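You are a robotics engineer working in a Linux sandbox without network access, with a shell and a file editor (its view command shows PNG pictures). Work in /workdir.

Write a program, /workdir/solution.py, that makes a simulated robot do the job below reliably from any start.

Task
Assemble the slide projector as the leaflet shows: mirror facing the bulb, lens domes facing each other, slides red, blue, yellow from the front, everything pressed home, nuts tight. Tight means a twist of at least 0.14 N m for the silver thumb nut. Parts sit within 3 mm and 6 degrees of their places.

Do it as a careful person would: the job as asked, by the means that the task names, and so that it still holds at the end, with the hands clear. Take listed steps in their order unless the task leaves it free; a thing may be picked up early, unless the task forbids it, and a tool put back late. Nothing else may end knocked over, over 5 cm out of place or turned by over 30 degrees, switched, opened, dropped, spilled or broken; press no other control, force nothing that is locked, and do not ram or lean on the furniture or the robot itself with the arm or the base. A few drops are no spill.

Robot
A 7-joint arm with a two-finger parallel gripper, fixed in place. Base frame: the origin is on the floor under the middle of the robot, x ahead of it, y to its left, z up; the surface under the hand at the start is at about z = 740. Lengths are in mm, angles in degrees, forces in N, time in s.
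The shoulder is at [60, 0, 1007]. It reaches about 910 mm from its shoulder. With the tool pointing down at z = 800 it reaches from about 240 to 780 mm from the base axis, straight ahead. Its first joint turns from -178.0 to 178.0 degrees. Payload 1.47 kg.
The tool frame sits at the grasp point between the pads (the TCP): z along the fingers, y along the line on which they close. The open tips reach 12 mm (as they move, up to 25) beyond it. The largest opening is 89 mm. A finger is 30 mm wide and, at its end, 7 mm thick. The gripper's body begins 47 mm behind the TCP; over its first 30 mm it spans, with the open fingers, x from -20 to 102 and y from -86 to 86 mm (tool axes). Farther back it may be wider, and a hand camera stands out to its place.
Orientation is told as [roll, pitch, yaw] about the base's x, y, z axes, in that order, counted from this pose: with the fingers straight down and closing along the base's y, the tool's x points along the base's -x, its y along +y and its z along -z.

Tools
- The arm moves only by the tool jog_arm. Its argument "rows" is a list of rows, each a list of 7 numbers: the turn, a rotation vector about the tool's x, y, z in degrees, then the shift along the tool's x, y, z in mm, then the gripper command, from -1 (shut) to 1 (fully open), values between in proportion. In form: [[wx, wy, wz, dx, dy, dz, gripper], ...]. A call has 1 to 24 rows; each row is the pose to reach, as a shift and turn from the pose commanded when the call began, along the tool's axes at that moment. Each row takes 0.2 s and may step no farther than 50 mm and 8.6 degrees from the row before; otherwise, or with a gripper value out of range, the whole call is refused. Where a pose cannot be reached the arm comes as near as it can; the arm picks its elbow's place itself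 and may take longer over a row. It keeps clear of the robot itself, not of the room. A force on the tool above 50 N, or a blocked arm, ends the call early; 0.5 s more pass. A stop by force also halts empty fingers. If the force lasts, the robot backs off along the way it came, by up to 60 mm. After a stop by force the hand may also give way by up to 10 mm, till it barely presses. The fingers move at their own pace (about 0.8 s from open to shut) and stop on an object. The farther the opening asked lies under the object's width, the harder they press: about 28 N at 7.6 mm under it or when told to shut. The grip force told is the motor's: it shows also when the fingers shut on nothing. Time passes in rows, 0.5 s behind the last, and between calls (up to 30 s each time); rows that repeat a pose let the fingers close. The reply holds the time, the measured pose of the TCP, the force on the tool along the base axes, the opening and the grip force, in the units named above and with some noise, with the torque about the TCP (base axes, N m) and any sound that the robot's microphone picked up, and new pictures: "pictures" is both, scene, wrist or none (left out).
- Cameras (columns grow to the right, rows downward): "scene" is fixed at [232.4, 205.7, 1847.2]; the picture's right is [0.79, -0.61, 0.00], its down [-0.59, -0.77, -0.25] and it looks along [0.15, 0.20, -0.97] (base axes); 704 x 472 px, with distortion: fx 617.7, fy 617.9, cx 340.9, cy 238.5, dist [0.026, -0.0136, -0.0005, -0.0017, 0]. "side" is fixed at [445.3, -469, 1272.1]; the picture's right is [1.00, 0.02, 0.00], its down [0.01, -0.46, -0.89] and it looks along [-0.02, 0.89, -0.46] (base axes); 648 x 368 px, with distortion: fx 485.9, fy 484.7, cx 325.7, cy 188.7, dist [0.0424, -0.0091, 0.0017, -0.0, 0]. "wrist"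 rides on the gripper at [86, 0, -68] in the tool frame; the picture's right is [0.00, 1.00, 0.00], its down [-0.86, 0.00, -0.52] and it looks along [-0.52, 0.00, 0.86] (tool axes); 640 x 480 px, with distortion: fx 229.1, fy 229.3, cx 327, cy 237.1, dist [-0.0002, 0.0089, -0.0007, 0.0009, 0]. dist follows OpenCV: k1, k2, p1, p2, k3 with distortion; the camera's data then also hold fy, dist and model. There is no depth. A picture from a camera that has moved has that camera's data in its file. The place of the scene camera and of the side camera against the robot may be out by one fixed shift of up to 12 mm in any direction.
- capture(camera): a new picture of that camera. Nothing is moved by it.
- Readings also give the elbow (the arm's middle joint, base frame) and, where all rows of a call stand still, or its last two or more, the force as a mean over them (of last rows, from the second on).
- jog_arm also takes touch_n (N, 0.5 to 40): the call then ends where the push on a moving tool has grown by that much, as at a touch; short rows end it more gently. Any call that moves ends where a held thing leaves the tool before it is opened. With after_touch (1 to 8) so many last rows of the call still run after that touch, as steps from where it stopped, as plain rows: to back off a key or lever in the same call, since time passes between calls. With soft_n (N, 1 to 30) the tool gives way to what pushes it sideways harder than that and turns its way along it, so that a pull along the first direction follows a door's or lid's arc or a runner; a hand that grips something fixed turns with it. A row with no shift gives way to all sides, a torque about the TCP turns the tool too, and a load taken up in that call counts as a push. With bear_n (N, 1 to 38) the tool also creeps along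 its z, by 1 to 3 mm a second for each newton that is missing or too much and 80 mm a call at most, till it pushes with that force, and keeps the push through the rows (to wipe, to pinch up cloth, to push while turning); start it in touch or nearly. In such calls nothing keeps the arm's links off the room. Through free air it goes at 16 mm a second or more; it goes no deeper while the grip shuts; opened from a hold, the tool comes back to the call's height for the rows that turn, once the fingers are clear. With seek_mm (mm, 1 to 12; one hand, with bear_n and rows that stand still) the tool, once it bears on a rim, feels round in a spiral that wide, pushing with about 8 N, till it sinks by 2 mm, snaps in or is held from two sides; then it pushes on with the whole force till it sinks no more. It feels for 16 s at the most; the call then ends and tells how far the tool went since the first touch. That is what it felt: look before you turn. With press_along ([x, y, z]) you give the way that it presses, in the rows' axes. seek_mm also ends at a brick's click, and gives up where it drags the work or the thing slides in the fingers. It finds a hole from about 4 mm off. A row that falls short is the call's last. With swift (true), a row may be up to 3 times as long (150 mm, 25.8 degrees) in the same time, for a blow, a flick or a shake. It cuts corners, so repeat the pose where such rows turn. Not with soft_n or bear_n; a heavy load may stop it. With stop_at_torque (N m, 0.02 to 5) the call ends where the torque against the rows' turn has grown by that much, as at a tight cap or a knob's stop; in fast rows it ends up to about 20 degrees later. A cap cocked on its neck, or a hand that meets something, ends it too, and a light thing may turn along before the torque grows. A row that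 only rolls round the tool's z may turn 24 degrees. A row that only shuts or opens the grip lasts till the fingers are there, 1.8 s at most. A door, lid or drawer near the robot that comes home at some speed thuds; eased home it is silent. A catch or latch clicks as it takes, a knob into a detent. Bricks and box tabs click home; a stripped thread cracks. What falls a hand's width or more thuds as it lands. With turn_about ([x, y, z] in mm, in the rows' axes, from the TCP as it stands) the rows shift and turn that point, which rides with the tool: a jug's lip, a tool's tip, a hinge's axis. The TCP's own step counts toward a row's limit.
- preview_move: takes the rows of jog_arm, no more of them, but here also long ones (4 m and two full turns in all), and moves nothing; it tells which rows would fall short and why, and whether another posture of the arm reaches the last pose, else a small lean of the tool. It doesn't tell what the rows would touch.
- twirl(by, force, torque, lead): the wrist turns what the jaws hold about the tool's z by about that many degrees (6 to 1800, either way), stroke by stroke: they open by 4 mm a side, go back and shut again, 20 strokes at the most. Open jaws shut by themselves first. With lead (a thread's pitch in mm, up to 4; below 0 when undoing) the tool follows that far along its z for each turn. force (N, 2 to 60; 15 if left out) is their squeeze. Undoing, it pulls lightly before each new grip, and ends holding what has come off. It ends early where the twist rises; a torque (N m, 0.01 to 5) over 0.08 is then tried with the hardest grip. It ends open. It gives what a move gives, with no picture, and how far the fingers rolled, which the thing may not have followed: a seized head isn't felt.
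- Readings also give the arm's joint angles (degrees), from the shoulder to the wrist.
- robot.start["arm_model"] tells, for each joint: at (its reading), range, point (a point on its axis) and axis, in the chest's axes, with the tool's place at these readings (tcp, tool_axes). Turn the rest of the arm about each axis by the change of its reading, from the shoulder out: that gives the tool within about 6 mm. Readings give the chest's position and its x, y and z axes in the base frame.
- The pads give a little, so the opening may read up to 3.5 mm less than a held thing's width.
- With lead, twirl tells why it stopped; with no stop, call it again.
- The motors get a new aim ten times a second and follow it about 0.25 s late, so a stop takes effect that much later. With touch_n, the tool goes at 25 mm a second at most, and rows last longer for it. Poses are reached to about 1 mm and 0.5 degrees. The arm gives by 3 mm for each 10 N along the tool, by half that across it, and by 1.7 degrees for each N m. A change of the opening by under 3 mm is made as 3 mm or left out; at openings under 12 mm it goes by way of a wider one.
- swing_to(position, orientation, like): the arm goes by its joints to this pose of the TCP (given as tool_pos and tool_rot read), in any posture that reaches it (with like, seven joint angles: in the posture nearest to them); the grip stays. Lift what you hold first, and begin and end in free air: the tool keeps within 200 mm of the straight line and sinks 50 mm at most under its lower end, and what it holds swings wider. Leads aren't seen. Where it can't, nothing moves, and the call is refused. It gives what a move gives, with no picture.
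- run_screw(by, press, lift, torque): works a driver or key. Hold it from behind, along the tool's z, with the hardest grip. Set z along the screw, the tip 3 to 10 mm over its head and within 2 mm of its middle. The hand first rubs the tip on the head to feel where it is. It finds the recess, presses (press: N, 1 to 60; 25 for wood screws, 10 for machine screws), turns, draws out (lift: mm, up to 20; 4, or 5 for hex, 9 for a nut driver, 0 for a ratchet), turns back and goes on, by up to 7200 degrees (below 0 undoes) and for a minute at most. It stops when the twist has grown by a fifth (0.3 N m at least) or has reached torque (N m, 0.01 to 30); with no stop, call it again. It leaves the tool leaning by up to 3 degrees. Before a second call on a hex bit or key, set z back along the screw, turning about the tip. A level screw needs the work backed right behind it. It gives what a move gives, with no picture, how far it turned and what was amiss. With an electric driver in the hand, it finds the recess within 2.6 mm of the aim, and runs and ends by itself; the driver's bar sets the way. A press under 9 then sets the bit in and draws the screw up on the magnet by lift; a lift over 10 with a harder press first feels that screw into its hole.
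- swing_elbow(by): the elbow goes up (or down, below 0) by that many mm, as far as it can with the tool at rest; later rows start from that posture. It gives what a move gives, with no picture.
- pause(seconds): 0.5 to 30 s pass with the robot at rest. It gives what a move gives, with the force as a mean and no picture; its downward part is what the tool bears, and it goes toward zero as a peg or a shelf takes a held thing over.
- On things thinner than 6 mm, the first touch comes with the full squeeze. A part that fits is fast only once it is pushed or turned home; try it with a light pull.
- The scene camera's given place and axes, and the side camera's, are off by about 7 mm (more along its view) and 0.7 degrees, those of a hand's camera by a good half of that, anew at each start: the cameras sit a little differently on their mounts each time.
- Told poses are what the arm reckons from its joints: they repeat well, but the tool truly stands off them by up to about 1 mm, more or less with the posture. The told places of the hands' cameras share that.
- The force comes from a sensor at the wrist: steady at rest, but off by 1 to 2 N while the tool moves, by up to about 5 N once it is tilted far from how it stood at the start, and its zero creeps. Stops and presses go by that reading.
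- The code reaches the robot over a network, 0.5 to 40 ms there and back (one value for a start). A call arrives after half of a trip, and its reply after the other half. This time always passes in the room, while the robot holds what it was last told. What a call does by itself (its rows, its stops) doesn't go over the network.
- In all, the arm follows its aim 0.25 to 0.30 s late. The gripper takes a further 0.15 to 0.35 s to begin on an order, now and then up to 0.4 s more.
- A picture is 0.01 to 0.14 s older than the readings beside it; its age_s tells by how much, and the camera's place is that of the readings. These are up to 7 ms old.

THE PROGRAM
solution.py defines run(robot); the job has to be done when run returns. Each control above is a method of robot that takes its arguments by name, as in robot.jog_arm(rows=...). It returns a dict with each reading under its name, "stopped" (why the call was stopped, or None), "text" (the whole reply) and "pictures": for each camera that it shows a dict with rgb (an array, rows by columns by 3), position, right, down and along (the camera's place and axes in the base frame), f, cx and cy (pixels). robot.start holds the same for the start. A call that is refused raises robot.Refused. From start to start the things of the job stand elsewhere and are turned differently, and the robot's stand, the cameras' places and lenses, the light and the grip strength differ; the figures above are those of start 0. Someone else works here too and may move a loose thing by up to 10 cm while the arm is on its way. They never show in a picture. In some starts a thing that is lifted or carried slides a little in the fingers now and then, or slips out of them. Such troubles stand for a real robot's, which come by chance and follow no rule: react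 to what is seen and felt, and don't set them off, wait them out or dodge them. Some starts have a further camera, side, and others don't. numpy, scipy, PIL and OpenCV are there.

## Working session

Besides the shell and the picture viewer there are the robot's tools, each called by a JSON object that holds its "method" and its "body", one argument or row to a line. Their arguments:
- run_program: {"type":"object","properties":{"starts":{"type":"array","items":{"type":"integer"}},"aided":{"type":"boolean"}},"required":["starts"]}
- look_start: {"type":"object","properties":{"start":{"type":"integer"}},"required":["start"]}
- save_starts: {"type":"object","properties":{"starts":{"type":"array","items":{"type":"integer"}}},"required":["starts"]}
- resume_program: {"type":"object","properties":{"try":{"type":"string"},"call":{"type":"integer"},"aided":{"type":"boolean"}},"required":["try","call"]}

Start 0 reads:
t: 0.0
tool_pos: [341.6, 288.9, 992.0]
tool_rot: [0.0, 0.0, 0.0]
contact_force: [-0.1, -0.2, 0.1]
wrist_torque: [0.02, -0.01, 0.0]
grip_width: 88.8
finger_force: 0.0
joint angles: [45.5, -13.5, 0.2, 127.0, 0.1, 66.6, -134.3]
elbow: [48.1, -11.8, 1303.9]
chest position: [-0.1, -0.0, 1007.1]
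chest axes: [[1.0, 0.0, 0.0], [0.0, 1.0, 0.0], [0.0, 0.0, 1.0]]
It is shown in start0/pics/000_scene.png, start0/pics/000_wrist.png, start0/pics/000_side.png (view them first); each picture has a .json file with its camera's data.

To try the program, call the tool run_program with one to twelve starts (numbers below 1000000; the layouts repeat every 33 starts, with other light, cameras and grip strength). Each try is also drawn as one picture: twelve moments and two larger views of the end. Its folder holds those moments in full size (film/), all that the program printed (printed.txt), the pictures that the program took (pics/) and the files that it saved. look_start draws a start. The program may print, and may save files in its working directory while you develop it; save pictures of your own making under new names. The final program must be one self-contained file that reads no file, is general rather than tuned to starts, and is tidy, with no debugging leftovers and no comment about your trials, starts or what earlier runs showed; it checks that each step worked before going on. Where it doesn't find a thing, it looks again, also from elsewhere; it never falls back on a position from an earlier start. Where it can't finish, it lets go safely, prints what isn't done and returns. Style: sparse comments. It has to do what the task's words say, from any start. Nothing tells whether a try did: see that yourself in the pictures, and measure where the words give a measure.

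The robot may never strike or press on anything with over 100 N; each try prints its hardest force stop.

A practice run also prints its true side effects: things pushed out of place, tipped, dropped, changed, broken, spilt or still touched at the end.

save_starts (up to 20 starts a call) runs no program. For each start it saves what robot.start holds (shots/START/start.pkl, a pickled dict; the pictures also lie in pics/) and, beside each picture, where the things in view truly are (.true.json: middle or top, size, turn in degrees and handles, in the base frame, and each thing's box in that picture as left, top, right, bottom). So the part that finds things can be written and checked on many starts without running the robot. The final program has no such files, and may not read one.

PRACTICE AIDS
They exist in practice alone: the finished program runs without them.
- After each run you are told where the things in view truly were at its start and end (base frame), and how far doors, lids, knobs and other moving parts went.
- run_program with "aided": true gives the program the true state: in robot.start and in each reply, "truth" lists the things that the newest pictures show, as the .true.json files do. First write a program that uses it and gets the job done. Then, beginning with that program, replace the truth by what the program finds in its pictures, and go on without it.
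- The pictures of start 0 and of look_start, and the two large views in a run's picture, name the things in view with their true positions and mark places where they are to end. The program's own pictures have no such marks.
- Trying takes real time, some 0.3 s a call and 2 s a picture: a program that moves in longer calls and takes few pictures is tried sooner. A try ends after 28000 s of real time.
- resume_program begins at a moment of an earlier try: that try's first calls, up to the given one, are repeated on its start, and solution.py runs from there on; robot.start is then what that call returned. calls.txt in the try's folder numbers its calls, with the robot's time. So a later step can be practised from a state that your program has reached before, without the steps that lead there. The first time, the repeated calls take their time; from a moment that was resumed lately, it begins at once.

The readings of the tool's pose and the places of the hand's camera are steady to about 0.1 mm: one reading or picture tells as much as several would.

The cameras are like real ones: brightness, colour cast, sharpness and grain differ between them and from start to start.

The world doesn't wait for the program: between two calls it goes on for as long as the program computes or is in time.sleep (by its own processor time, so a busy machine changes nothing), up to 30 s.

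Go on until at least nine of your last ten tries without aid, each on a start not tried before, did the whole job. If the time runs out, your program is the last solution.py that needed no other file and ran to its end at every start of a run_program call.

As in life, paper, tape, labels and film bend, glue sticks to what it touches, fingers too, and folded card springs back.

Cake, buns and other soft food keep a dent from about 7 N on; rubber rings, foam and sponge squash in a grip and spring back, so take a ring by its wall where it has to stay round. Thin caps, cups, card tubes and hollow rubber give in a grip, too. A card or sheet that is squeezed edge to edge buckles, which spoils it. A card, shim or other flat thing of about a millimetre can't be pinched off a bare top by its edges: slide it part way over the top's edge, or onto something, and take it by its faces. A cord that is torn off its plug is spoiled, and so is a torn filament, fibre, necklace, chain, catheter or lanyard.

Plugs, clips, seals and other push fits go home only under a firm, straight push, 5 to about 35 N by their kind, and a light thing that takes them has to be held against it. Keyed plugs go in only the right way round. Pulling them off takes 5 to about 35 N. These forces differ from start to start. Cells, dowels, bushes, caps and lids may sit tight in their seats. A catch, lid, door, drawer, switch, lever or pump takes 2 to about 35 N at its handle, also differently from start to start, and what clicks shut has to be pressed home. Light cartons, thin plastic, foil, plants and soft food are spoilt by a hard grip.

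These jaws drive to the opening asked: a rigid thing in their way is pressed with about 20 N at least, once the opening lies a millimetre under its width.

```bash
cd /workdir; ls -laR . | head -50; cat start0/pics/*.json; nproc; free -g; python3 -c "import numpy, scipy, cv2, PIL; print(numpy.__version__, scipy.__version__, cv2.__version__)"
```

```text
.:
total 16
drwxr-xr-x  4 agent agent 4096 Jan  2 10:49 .
drwxr-xr-x 22 root  root  4096 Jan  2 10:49 ..
drwxr-xr-x  2 agent agent 4096 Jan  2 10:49 pics
drwxr-xr-x  3 agent agent 4096 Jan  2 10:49 start0

./pics:
total 8
drwxr-xr-x 2 agent agent 4096 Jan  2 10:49 .
drwxr-xr-x 4 agent agent 4096 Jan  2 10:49 ..

./start0:
total 12
drwxr-xr-x 3 agent agent 4096 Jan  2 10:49 .
drwxr-xr-x 4 agent agent 4096 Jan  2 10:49 ..
drwxr-xr-x 2 agent agent 4096 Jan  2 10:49 pics

./start0/pics:
total 1176
drwxr-xr-x 2 agent agent   4096 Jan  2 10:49 .
drwxr-xr-x 3 agent agent   4096 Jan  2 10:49 ..
-rw-r--r-- 1 agent agent    273 Jan  1  1970 000_scene.json
-rw-r--r-- 1 agent agent 403664 Jan  1  1970 000_scene.png
-rw-r--r-- 1 agent agent    272 Jan  1  1970 000_side.json
-rw-r--r-- 1 agent agent 378019 Jan  1  1970 000_side.png
-rw-r--r-- 1 agent agent    269 Jan  1  1970 000_wrist.json
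-rw-r--r-- 1 agent agent 396187 Jan  1  1970 000_wrist.png
{"position": [232.4, 205.7, 1847.2], "right": [0.7924, -0.61, 0.0], "down": [-0.5902, -0.7666, -0.2529], "along": [0.1543, 0.2004, -0.9675], "f": 617.7, "cx": 340.9, "cy": 238.5, "fy": 617.9, "dist": [0.026, -0.0136, -0.0005, -0.0017, 0], "model": "radial", "age_s": 0.093}{"position": [445.3, -469.0, 1272.1], "right": [0.9998, 0.0205, 0.0], "down": [0.0094, -0.4611, -0.8873], "along": [-0.0182, 0.8871, -0.4612], "f": 485.9, "cx": 325.7, "cy": 188.7, "fy": 484.7, "dist": [0.0424, -0.0091, 0.0017, -0.0, 0], "model": "radial", "age_s": 0.083}{"position": [253.9, 288.6, 1060.1], "right": [-0.0001, 1.0, 0.0001], "down": [0.8559, 0.0, 0.5171], "along": [0.5171, 0.0001, -0.8559], "f": 229.1, "cx": 327.0, "cy": 237.1, "fy": 229.3, "dist": [-0.0002, 0.0089, -0.0007, 0.0009, 0], "model": "radial", "age_s": 0.039}2
               total        used        free      shared  buff/cache   available
Mem:               3           0           3           0           0           3
Swap:              0           0           0
2.3.5 1.16.1 4.12.0
```

View /workdir/start0/pics/000_scene.png

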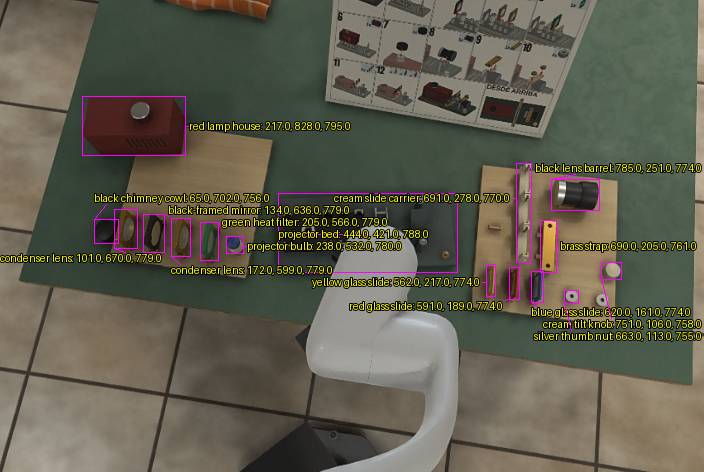

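View /workdir/start0/pics/000_wrist.png

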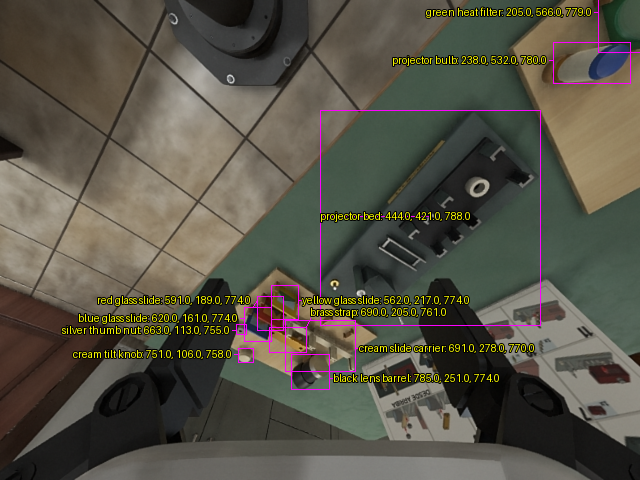

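View /workdir/start0/pics/000_side.png

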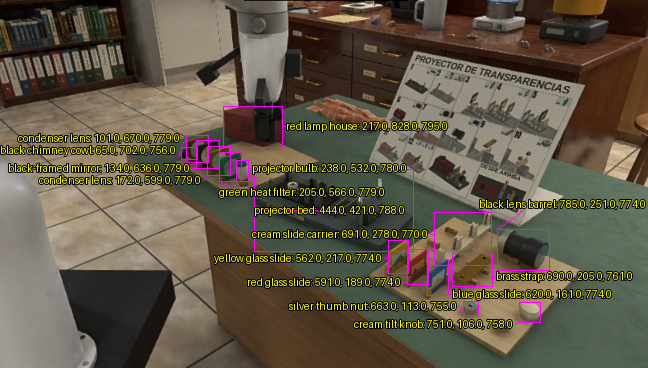

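{"method": "save_starts", "body": {
  "starts": [0,1,2,3,4,5,6,7,8,9,10,11,12,13,14,15,16,17,18,19]
}}

```text
shots/0: start.pkl, pics/000_scene.true.json, pics/000_wrist.true.json, pics/000_side.true.json
shots/1: start.pkl, pics/000_scene.true.json, pics/000_wrist.true.json, pics/000_side.true.json
shots/2: start.pkl, pics/000_scene.true.json, pics/000_wrist.true.json, pics/000_side.true.json
shots/3: start.pkl, pics/000_scene.true.json, pics/000_wrist.true.json, pics/000_side.true.json
shots/4: start.pkl, pics/000_scene.true.json, pics/000_wrist.true.json, pics/000_side.true.json
shots/5: start.pkl, pics/000_scene.true.json, pics/000_wrist.true.json, pics/000_side.true.json
shots/6: start.pkl, pics/000_scene.true.json, pics/000_wrist.true.json, pics/000_side.true.json
shots/7: start.pkl, pics/000_scene.true.json, pics/000_wrist.true.json, pics/000_side.true.json
shots/8: start.pkl, pics/000_scene.true.json, pics/000_wrist.true.json, pics/000_side.true.json
shots/9: start.pkl, pics/000_scene.true.json, pics/000_wrist.true.json, pics/000_side.true.json
shots/10: start.pkl, pics/000_scene.true.json, pics/000_wrist.true.json, pics/000_side.true.json
shots/11: start.pkl, pics/000_scene.true.json, pics/000_wrist.true.json, pics/000_side.true.json
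shots/12: start.pkl, pics/000_scene.true.json, pics/000_wrist.true.json, pics/000_side.true.json
shots/13: start.pkl, pics/000_scene.true.json, pics/000_wrist.true.json, pics/000_side.true.json
shots/14: start.pkl, pics/000_scene.true.json, pics/000_wrist.true.json, pics/000_side.true.json
shots/15: start.pkl, pics/000_scene.true.json, pics/000_wrist.true.json, pics/000_side.true.json
shots/16: start.pkl, pics/000_scene.true.json, pics/000_wrist.true.json, pics/000_side.true.json
shots/17: start.pkl, pics/000_scene.true.json, pics/000_wrist.true.json, pics/000_side.true.json
shots/18: start.pkl, pics/000_scene.true.json, pics/000_wrist.true.json, pics/000_side.true.json
shots/19: start.pkl, pics/000_scene.true.json, pics/000_wrist.true.json, pics/000_side.true.json
```

```bash
cd /workdir; ls -R shots | head -40; cat shots/0/pics/*scene.true.json
```

```text
shots:
0
1
10
11
12
13
14
15
16
17
18
19
2
3
4
5
6
7
8
9

shots/0:
pics
start.pkl

shots/0/pics:
000_scene.json
000_scene.png
000_scene.true.json
000_side.json
000_side.png
000_side.true.json
000_wrist.json
000_wrist.png
000_wrist.true.json

shots/1:
pics
start.pkl
{"time_s": 0.0, "things": [{"name": "projector bed", "centre": [444.0, 421.0, 788.0], "size": [320.0, 136.0, 96.0], "yaw": -34.0, "tilt": 0, "foot_top_z": [740.0, 836.0], "box": [278, 193, 457, 272]}, {"name": "black-framed mirror", "centre": [134.0, 636.0, 779.0], "size": [8.0, 56.0, 60.0], "yaw": -45.0, "tilt": 0, "foot_top_z": [749.0, 809.0], "box": [143, 214, 164, 252]}, {"name": "condenser lens", "centre": [101.0, 670.0, 779.0], "size": [14.0, 56.0, 60.0], "yaw": -45.0, "tilt": 0, "foot_top_z": [749.0, 809.0], "box": [114, 209, 137, 248]}, {"name": "condenser lens", "centre": [172.0, 599.0, 779.0], "size": [14.0, 56.0, 60.0], "yaw": -45.0, "tilt": 0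, "foot_top_z": [749.0, 809.0], "box": [171, 218, 190, 256]}, {"name": "green heat filter", "centre": [205.0, 566.0, 779.0], "size": [8.0, 56.0, 60.0], "yaw": -45.0, "tilt": 0, "foot_top_z": [749.0, 809.0], "box": [200, 222, 218, 260]}, {"name": "red lamp house", "centre": [217.0, 828.0, 795.0], "size": [155.0, 77.0, 96.0], "yaw": 143.0, "tilt": 5, "foot_top_z": [740.0, 849.0], "box": [82, 96, 185, 155]}, {"name": "cream slide carrier", "centre": [691.0, 278.0, 770.0], "size": [16.0, 178.0, 43.0], "yaw": -42.0, "tilt": 0, "foot_top_z": [749.0, 792.0], "box": [516, 163, 531, 262]}, {"name": "red glass slide", "centre": [591.0, 189.0, 774.0], "size": [3.0, 50.0, 50.0], "yaw": -44.0, "tilt": 0, "foot_top_z": [749.0, 799.0], "box": [509, 267, 519, 299]}, {"name": "blue glass slide", "centre": [620.0, 161.0, 774.0], "size": [3.0, 50.0, 50.0], "yaw": -44.0, "tilt": 0, "foot_top_z": [749.0, 799.0], "box": [531, 271, 543, 302]}, {"name": "yellow glass slide", "centre": [562.0, 217.0, 774.0], "size": [3.0, 50.0, 50.0], "yaw": -44.0, "tilt": 0, "foot_top_z": [749.0, 799.0], "box": [486, 264, 495, 296]}, {"name": "black lens barrel", "centre": [785.0, 251.0, 774.0], "size": [68.0, 51.0, 51.0], "yaw": -44.0, "tilt": 4, "foot_top_z": [747.0, 802.0], "box": [551, 179, 599, 210]}, {"name": "brass strap", "centre": [690.0, 205.0, 761.0], "size": [22.0, 92.0, 8.0], "yaw": -44.0, "tilt": 0, "foot_top_z": [757.0, 765.0], "box": [540, 220, 556, 272]}, {"name": "projector bulb", "centre": [238.0, 532.0, 780.0], "size": [24.0, 24.0, 58.0], "yaw": -45.0, "tilt": 0, "foot_top_z": [751.0, 809.0], "box": [226, 236, 243, 253]}, {"name": "black chimney cowl", "centre": [65.0, 702.0, 756.0], "size": [41.0, 41.0, 21.0], "yaw": 67.0, "tilt": 16, "foot_top_z": [738.0, 773.0], "box": [94, 219, 118, 243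]}, {"name": "cream tilt knob", "centre": [751.0, 106.0, 758.0], "size": [28.0, 28.0, 18.0], "yaw": 89.0, "tilt": 0, "foot_top_z": [749.0, 767.0], "box": [601, 262, 621, 279]}, {"name": "silver thumb nut", "centre": [663.0, 113.0, 755.0], "size": [22.0, 22.0, 12.0], "yaw": -44.0, "tilt": 0, "foot_top_z": [749.0, 761.0], "box": [564, 290, 578, 303]}]}
```

```bash
cd /workdir; python3 -c "
import pickle, json, numpy as np
s=pickle.load(open('shots/0/start.pkl','rb'))
for k,v in s.items():
    if k=='pictures':
        for c,p in v.items(): print(c,{a:(b.shape if a=='rgb' else b) for a,b in p.items()})
    else: print(k,':',v)
for i in range(20):
    s=pickle.load(open(f'shots/{i}/start.pkl','rb'))
    t=json.load(open(f'shots/{i}/pics/000_scene.true.json'))
    print(i,s['tool_pos'],s['tool_rot'],list(s['pictures']), s['pictures']['scene']['position'], [(x['centre'],x['yaw']) for x in t['things'] if x['name']=='projector bed'], len(t['things']))
"
python3 -c "
from PIL import Image
im=Image.open('/workdir/shots/0/pics/000_side.png'); print(im.size)
im.crop((370,40,600,230)).resize((1380,1140),Image.LANCZOS).save('/tmp/a.png')
im=Image.open('/workdir/shots/0/pics/000_scene.png'); im.resize((1408,944),Image.LANCZOS).save('/tmp/b.png')
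"
```

```text
stopped : None
text : t: 0.0
tool_pos: [341.6, 288.9, 992.0]
tool_rot: [0.0, 0.0, 0.0]
contact_force: [-0.1, -0.2, 0.1]
wrist_torque: [0.02, -0.01, 0.0]
grip_width: 88.8
finger_force: 0.0
joint angles: [45.5, -13.5, 0.2, 127.0, 0.1, 66.6, -134.3]
elbow: [48.1, -11.8, 1303.9]
chest position: [-0.1, -0.0, 1007.1]
chest axes: [[1.0, 0.0, 0.0], [0.0, 1.0, 0.0], [0.0, 0.0, 1.0]]
t : 0.0
tool_pos : [341.6, 288.9, 992.0]
tool_rot : [0.0, 0.0, 0.0]
contact_force : [-0.1, -0.2, 0.1]
wrist_torque : [0.02, -0.01, 0.0]
grip_width : 88.8
finger_force : 0.0
joint angles : [45.5, -13.5, 0.2, 127.0, 0.1, 66.6, -134.3]
elbow : [48.1, -11.8, 1303.9]
chest position : [-0.1, -0.0, 1007.1]
chest axes : [[1.0, 0.0, 0.0], [0.0, 1.0, 0.0], [0.0, 0.0, 1.0]]
scene {'position': array([ 232.4,  205.7, 1847.2]), 'right': array([ 0.7924, -0.61  ,  0.    ]), 'down': array([-0.5902, -0.7666, -0.2529]), 'along': array([ 0.1543,  0.2004, -0.9675]), 'f': 617.7, 'cx': 340.9, 'cy': 238.5, 'fy': 617.9, 'dist': array([ 0.026 , -0.0136, -0.0005, -0.0017,  0.    ]), 'model': 'radial', 'age_s': 0.093, 'rgb': (472, 704, 3)}
wrist {'position': array([ 253.9,  288.6, 1060.1]), 'right': array([-1.e-04,  1.e+00,  1.e-04]), 'down': array([0.8559, 0.    , 0.5171]), 'along': array([ 5.171e-01,  1.000e-04, -8.559e-01]), 'f': 229.1, 'cx': 327.0, 'cy': 237.1, 'fy': 229.3, 'dist': array([-0.0002,  0.0089, -0.0007,  0.0009,  0.    ]), 'model': 'radial', 'age_s': 0.039, 'rgb': (480, 640, 3)}
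side {'position': array([ 445.3, -469. , 1272.1]), 'right': array([0.9998, 0.0205, 0.    ]), 'down': array([ 0.0094, -0.4611, -0.8873]), 'along': array([-0.0182,  0.8871, -0.4612]), 'f': 485.9, 'cx': 325.7, 'cy': 188.7, 'fy': 484.7, 'dist': array([ 0.0424, -0.0091,  0.0017, -0.    ,  0.    ]), 'model': 'radial', 'age_s': 0.083, 'rgb': (368, 648, 3)}
arm_model : {'at': [45.51, -13.51, 0.2, 126.96, 0.07, 66.59, -134.31], 'range': [[-175.0, 175.0], [-116.0, 118.0], [-175.0, 175.0], [-3.0, 181.0], [-175.0, 175.0], [-95.0, 178.0], [-175.0, 175.0]], 'point': [[60.0, 0.0, 0.0], [60.0, 0.0, 0.0], [12.0, -48.8, 284.9], [47.7, -12.3, 297.2], [288.7, 234.6, 232.0], [288.7, 234.6, 232.0], [341.7, 289.0, 134.9]], 'axis': [[0.0, 0.0, 1.0], [-0.7134, 0.7008, 0.0], [-0.1637, -0.1666, 0.9723], [-0.7157, 0.6984, -0.0008], [0.6409, 0.6564, -0.398], [-0.7154, 0.6987, 0.0003], [-0.0007, -0.0003, -1.0]], 'slides': [False, False, False, False, False, False, False], 'tcp': [341.6, 288.9, -14.9], 'tool_axes': [[-1.0, 0.0002, 0.0007], [0.0002, 1.0, -0.0003], [-0.0007, -0.0003, -1.0]]}
0 [341.6, 288.9, 992.0] [0.0, 0.0, 0.0] ['scene', 'wrist', 'side'] [ 232.4  205.7 1847.2] [([444.0, 421.0, 788.0], -34.0)] 16
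1 [458.5, 60.1, 1002.9] [0.0, 0.1, 0.0] ['scene', 'wrist', 'side'] [ 203.9  142.7 1874.5] [([346.0, 476.0, 788.0], 61.0)] 16
2 [115.1, 410.0, 1026.3] [-0.2, 0.0, -0.2] ['scene', 'wrist', 'side'] [ 173.6  252.1 1807.1] [([556.0, 467.0, 788.0], 165.0)] 16
3 [468.1, 254.6, 1003.5] [-0.3, 0.1, 0.1] ['scene', 'wrist', 'side'] [ 548.4  226.  2184.1] [([402.0, 419.0, 788.0], 75.0)] 16
4 [428.0, -1.3, 1054.9] [0.0, 0.0, -0.1] ['scene', 'wrist', 'side'] [  76.7  163.1 1834.1] [([330.0, 321.0, 788.0], 122.0)] 16
5 [441.2, 139.8, 1006.5] [0.0, 0.0, 0.0] ['scene', 'wrist', 'side'] [ 424.3 -134.  2096.5] [([401.0, 438.0, 788.0], 49.0)] 16
6 [420.6, 329.1, 1072.8] [0.0, 0.0, 0.0] ['scene', 'wrist', 'side'] [ 269.2  194.  1871.4] [([414.0, 267.0, 788.0], 57.0)] 16
7 [195.9, 304.0, 1037.2] [-0.1, 0.1, -0.1] ['scene', 'wrist', 'side'] [ 453.1   54.9 1802.5] [([501.0, 416.0, 788.0], 107.0)] 16
8 [460.5, 48.2, 1041.6] [0.0, 0.0, -0.1] ['scene', 'wrist', 'side'] [ 259.7  244.8 1801.3] [([504.0, 417.0, 788.0], -116.0)] 16
9 [-5.1, 421.1, 1050.7] [0.0, 0.0, 0.0] ['scene', 'wrist', 'side'] [ 239.9  126.9 1792.4] [([314.0, 470.0, 788.0], 65.0)] 16
10 [260.8, 371.2, 1073.7] [0.0, 0.0, 0.0] ['scene', 'wrist', 'side'] [  86.9  210.1 1804.4] [([483.0, 406.0, 788.0], 165.0)] 16
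11 [53.6, 363.3, 1060.0] [0.0, 0.0, -0.1] ['scene', 'wrist', 'side'] [ 131.   327.  1866.8] [([444.0, 553.0, 788.0], -47.0)] 16
12 [446.5, 245.5, 987.0] [0.0, 0.0, 0.0] ['scene', 'wrist', 'side'] [ 262.4   96.7 1843.2] [([485.0, 314.0, 788.0], -139.0)] 16
13 [416.0, 203.5, 1050.3] [0.0, 0.0, 0.0] ['scene', 'wrist', 'side'] [ -62.1  168.  1835.6] [([341.0, 397.0, 788.0], 156.0)] 16
14 [158.3, 394.6, 1069.2] [0.0, 0.0, 0.0] ['scene', 'wrist', 'side'] [ 165.2  323.1 1834.5] [([413.0, 467.0, 788.0], -24.0)] 16
15 [388.1, 50.0, 1078.9] [0.0, 0.0, 0.0] ['scene', 'wrist', 'side'] [ 340.6   26.1 1840.2] [([443.0, 396.0, 788.0], 39.0)] 16
16 [366.5, 138.7, 1086.4] [0.0, 0.0, 0.0] ['scene', 'wrist', 'side'] [ 359.7  393.2 1855.7] [([311.0, 354.0, 788.0], -44.0)] 16
17 [435.2, 309.2, 1007.8] [0.0, 0.0, 0.0] ['scene', 'wrist', 'side'] [ 189.8  238.2 2182. ] [([415.0, 362.0, 788.0], -133.0)] 16
18 [482.1, -21.1, 1045.1] [0.0, 0.0, -0.1] ['scene', 'wrist', 'side'] [  81.2  132.8 1842. ] [([356.0, 343.0, 788.0], 40.0)] 16
19 [235.9, 412.5, 996.4] [0.0, 0.0, 0.0] ['scene', 'wrist', 'side'] [   8.4  308.2 1836.2] [([486.0, 307.0, 788.0], -135.0)] 16
(648, 368)
```

View /tmp/a.png

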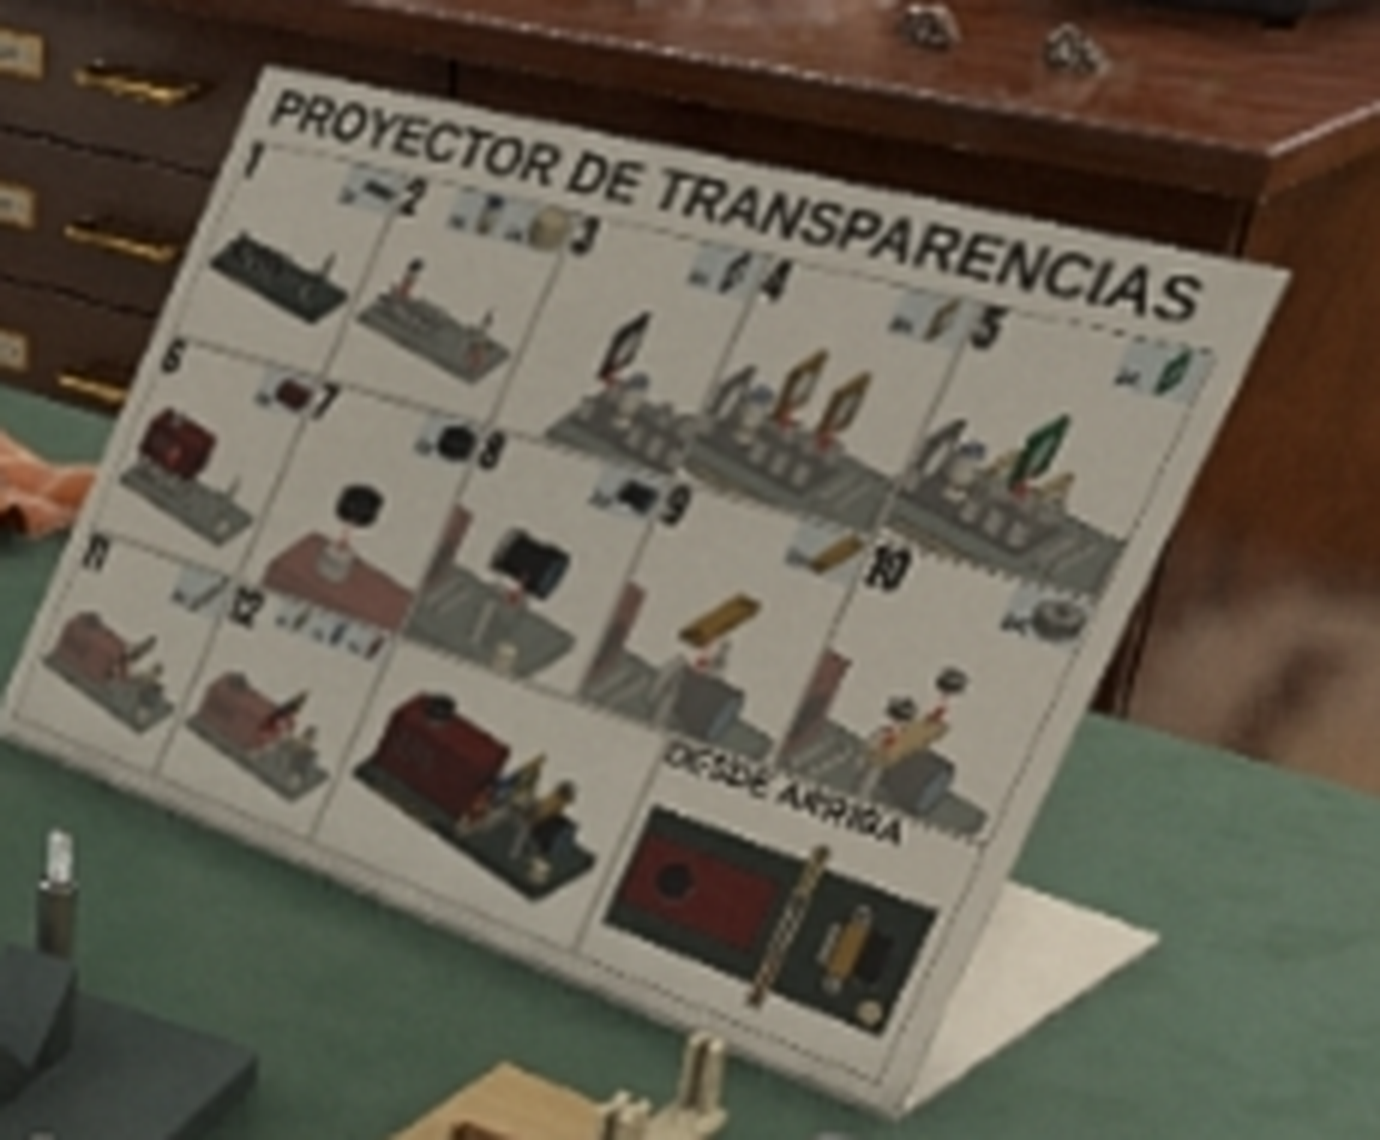

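View /tmp/b.png

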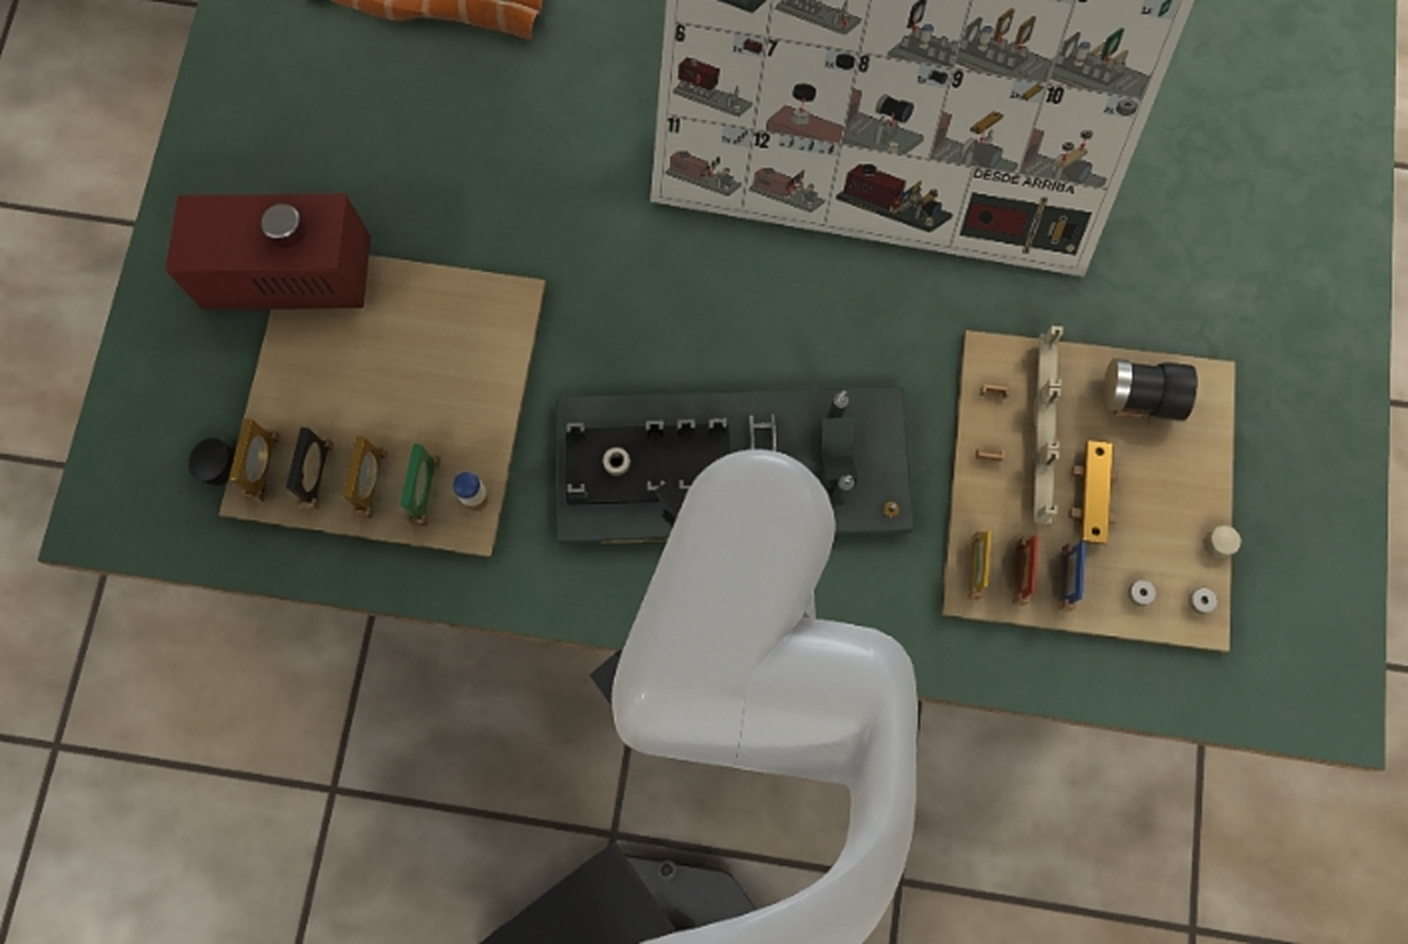

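{"method": "save_starts", "body": {
  "starts": [20,21,22,23,24,25,26,27,28,29,30,31,32,33,34,35,36,37,38,39]
}}

```text
shots/20: start.pkl, pics/000_scene.true.json, pics/000_wrist.true.json, pics/000_side.true.json
shots/21: start.pkl, pics/000_scene.true.json, pics/000_wrist.true.json, pics/000_side.true.json
shots/22: start.pkl, pics/000_scene.true.json, pics/000_wrist.true.json, pics/000_side.true.json
shots/23: start.pkl, pics/000_scene.true.json, pics/000_wrist.true.json, pics/000_side.true.json
shots/24: start.pkl, pics/000_scene.true.json, pics/000_wrist.true.json, pics/000_side.true.json
shots/25: start.pkl, pics/000_scene.true.json, pics/000_wrist.true.json, pics/000_side.true.json
shots/26: start.pkl, pics/000_scene.true.json, pics/000_wrist.true.json, pics/000_side.true.json
shots/27: start.pkl, pics/000_scene.true.json, pics/000_wrist.true.json, pics/000_side.true.json
shots/28: start.pkl, pics/000_scene.true.json, pics/000_wrist.true.json, pics/000_side.true.json
shots/29: start.pkl, pics/000_scene.true.json, pics/000_wrist.true.json, pics/000_side.true.json
shots/30: start.pkl, pics/000_scene.true.json, pics/000_wrist.true.json, pics/000_side.true.json
shots/31: start.pkl, pics/000_scene.true.json, pics/000_wrist.true.json, pics/000_side.true.json
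shots/32: start.pkl, pics/000_scene.true.json, pics/000_wrist.true.json, pics/000_side.true.json
shots/33: start.pkl, pics/000_scene.true.json, pics/000_wrist.true.json, pics/000_side.true.json
shots/34: start.pkl, pics/000_scene.true.json, pics/000_wrist.true.json, pics/000_side.true.json
shots/35: start.pkl, pics/000_scene.true.json, pics/000_wrist.true.json, pics/000_side.true.json
shots/36: start.pkl, pics/000_scene.true.json, pics/000_wrist.true.json, pics/000_side.true.json
shots/37: start.pkl, pics/000_scene.true.json, pics/000_wrist.true.json, pics/000_side.true.json
shots/38: start.pkl, pics/000_scene.true.json, pics/000_wrist.true.json, pics/000_side.true.json
shots/39: start.pkl, pics/000_scene.true.json, pics/000_wrist.true.json, pics/000_side.true.json
```

```bash
cd /workdir; mkdir -p dev; cat > dev/mont.py <<'E'
import sys
from PIL import Image, ImageDraw
def mont(files,out,cols=2,labels=None,scale=1):
    ims=[Image.open(f).convert('RGB') if isinstance(f,str) else f for f in files]
    if scale!=1: ims=[i.resize((int(i.width*scale),int(i.height*scale)),Image.LANCZOS) for i in ims]
    w=max(i.width for i in ims);h=max(i.height for i in ims)
    rows=(len(ims)+cols-1)//cols
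    M=Image.new('RGB',(w*cols,h*rows))
    for k,i in enumerate(ims):
        M.paste(i,((k%cols)*w,(k//cols)*h))
        ImageDraw.Draw(M).text(((k%cols)*w+3,(k//cols)*h+3),str(labels[k]) if labels else str(k),fill=(255,255,0))
    M.save(out)
E
python3 -c "
import sys; sys.path.insert(0,'dev')
from mont import mont
mont([f'shots/{i}/pics/000_scene.png' for i in range(1,7)],'/tmp/a.png',2,list(range(1,7)))
mont([f'shots/{i}/pics/000_scene.png' for i in range(7,13)],'/tmp/b.png',2,list(range(7,13)))
"
```

```text
(no output)
```

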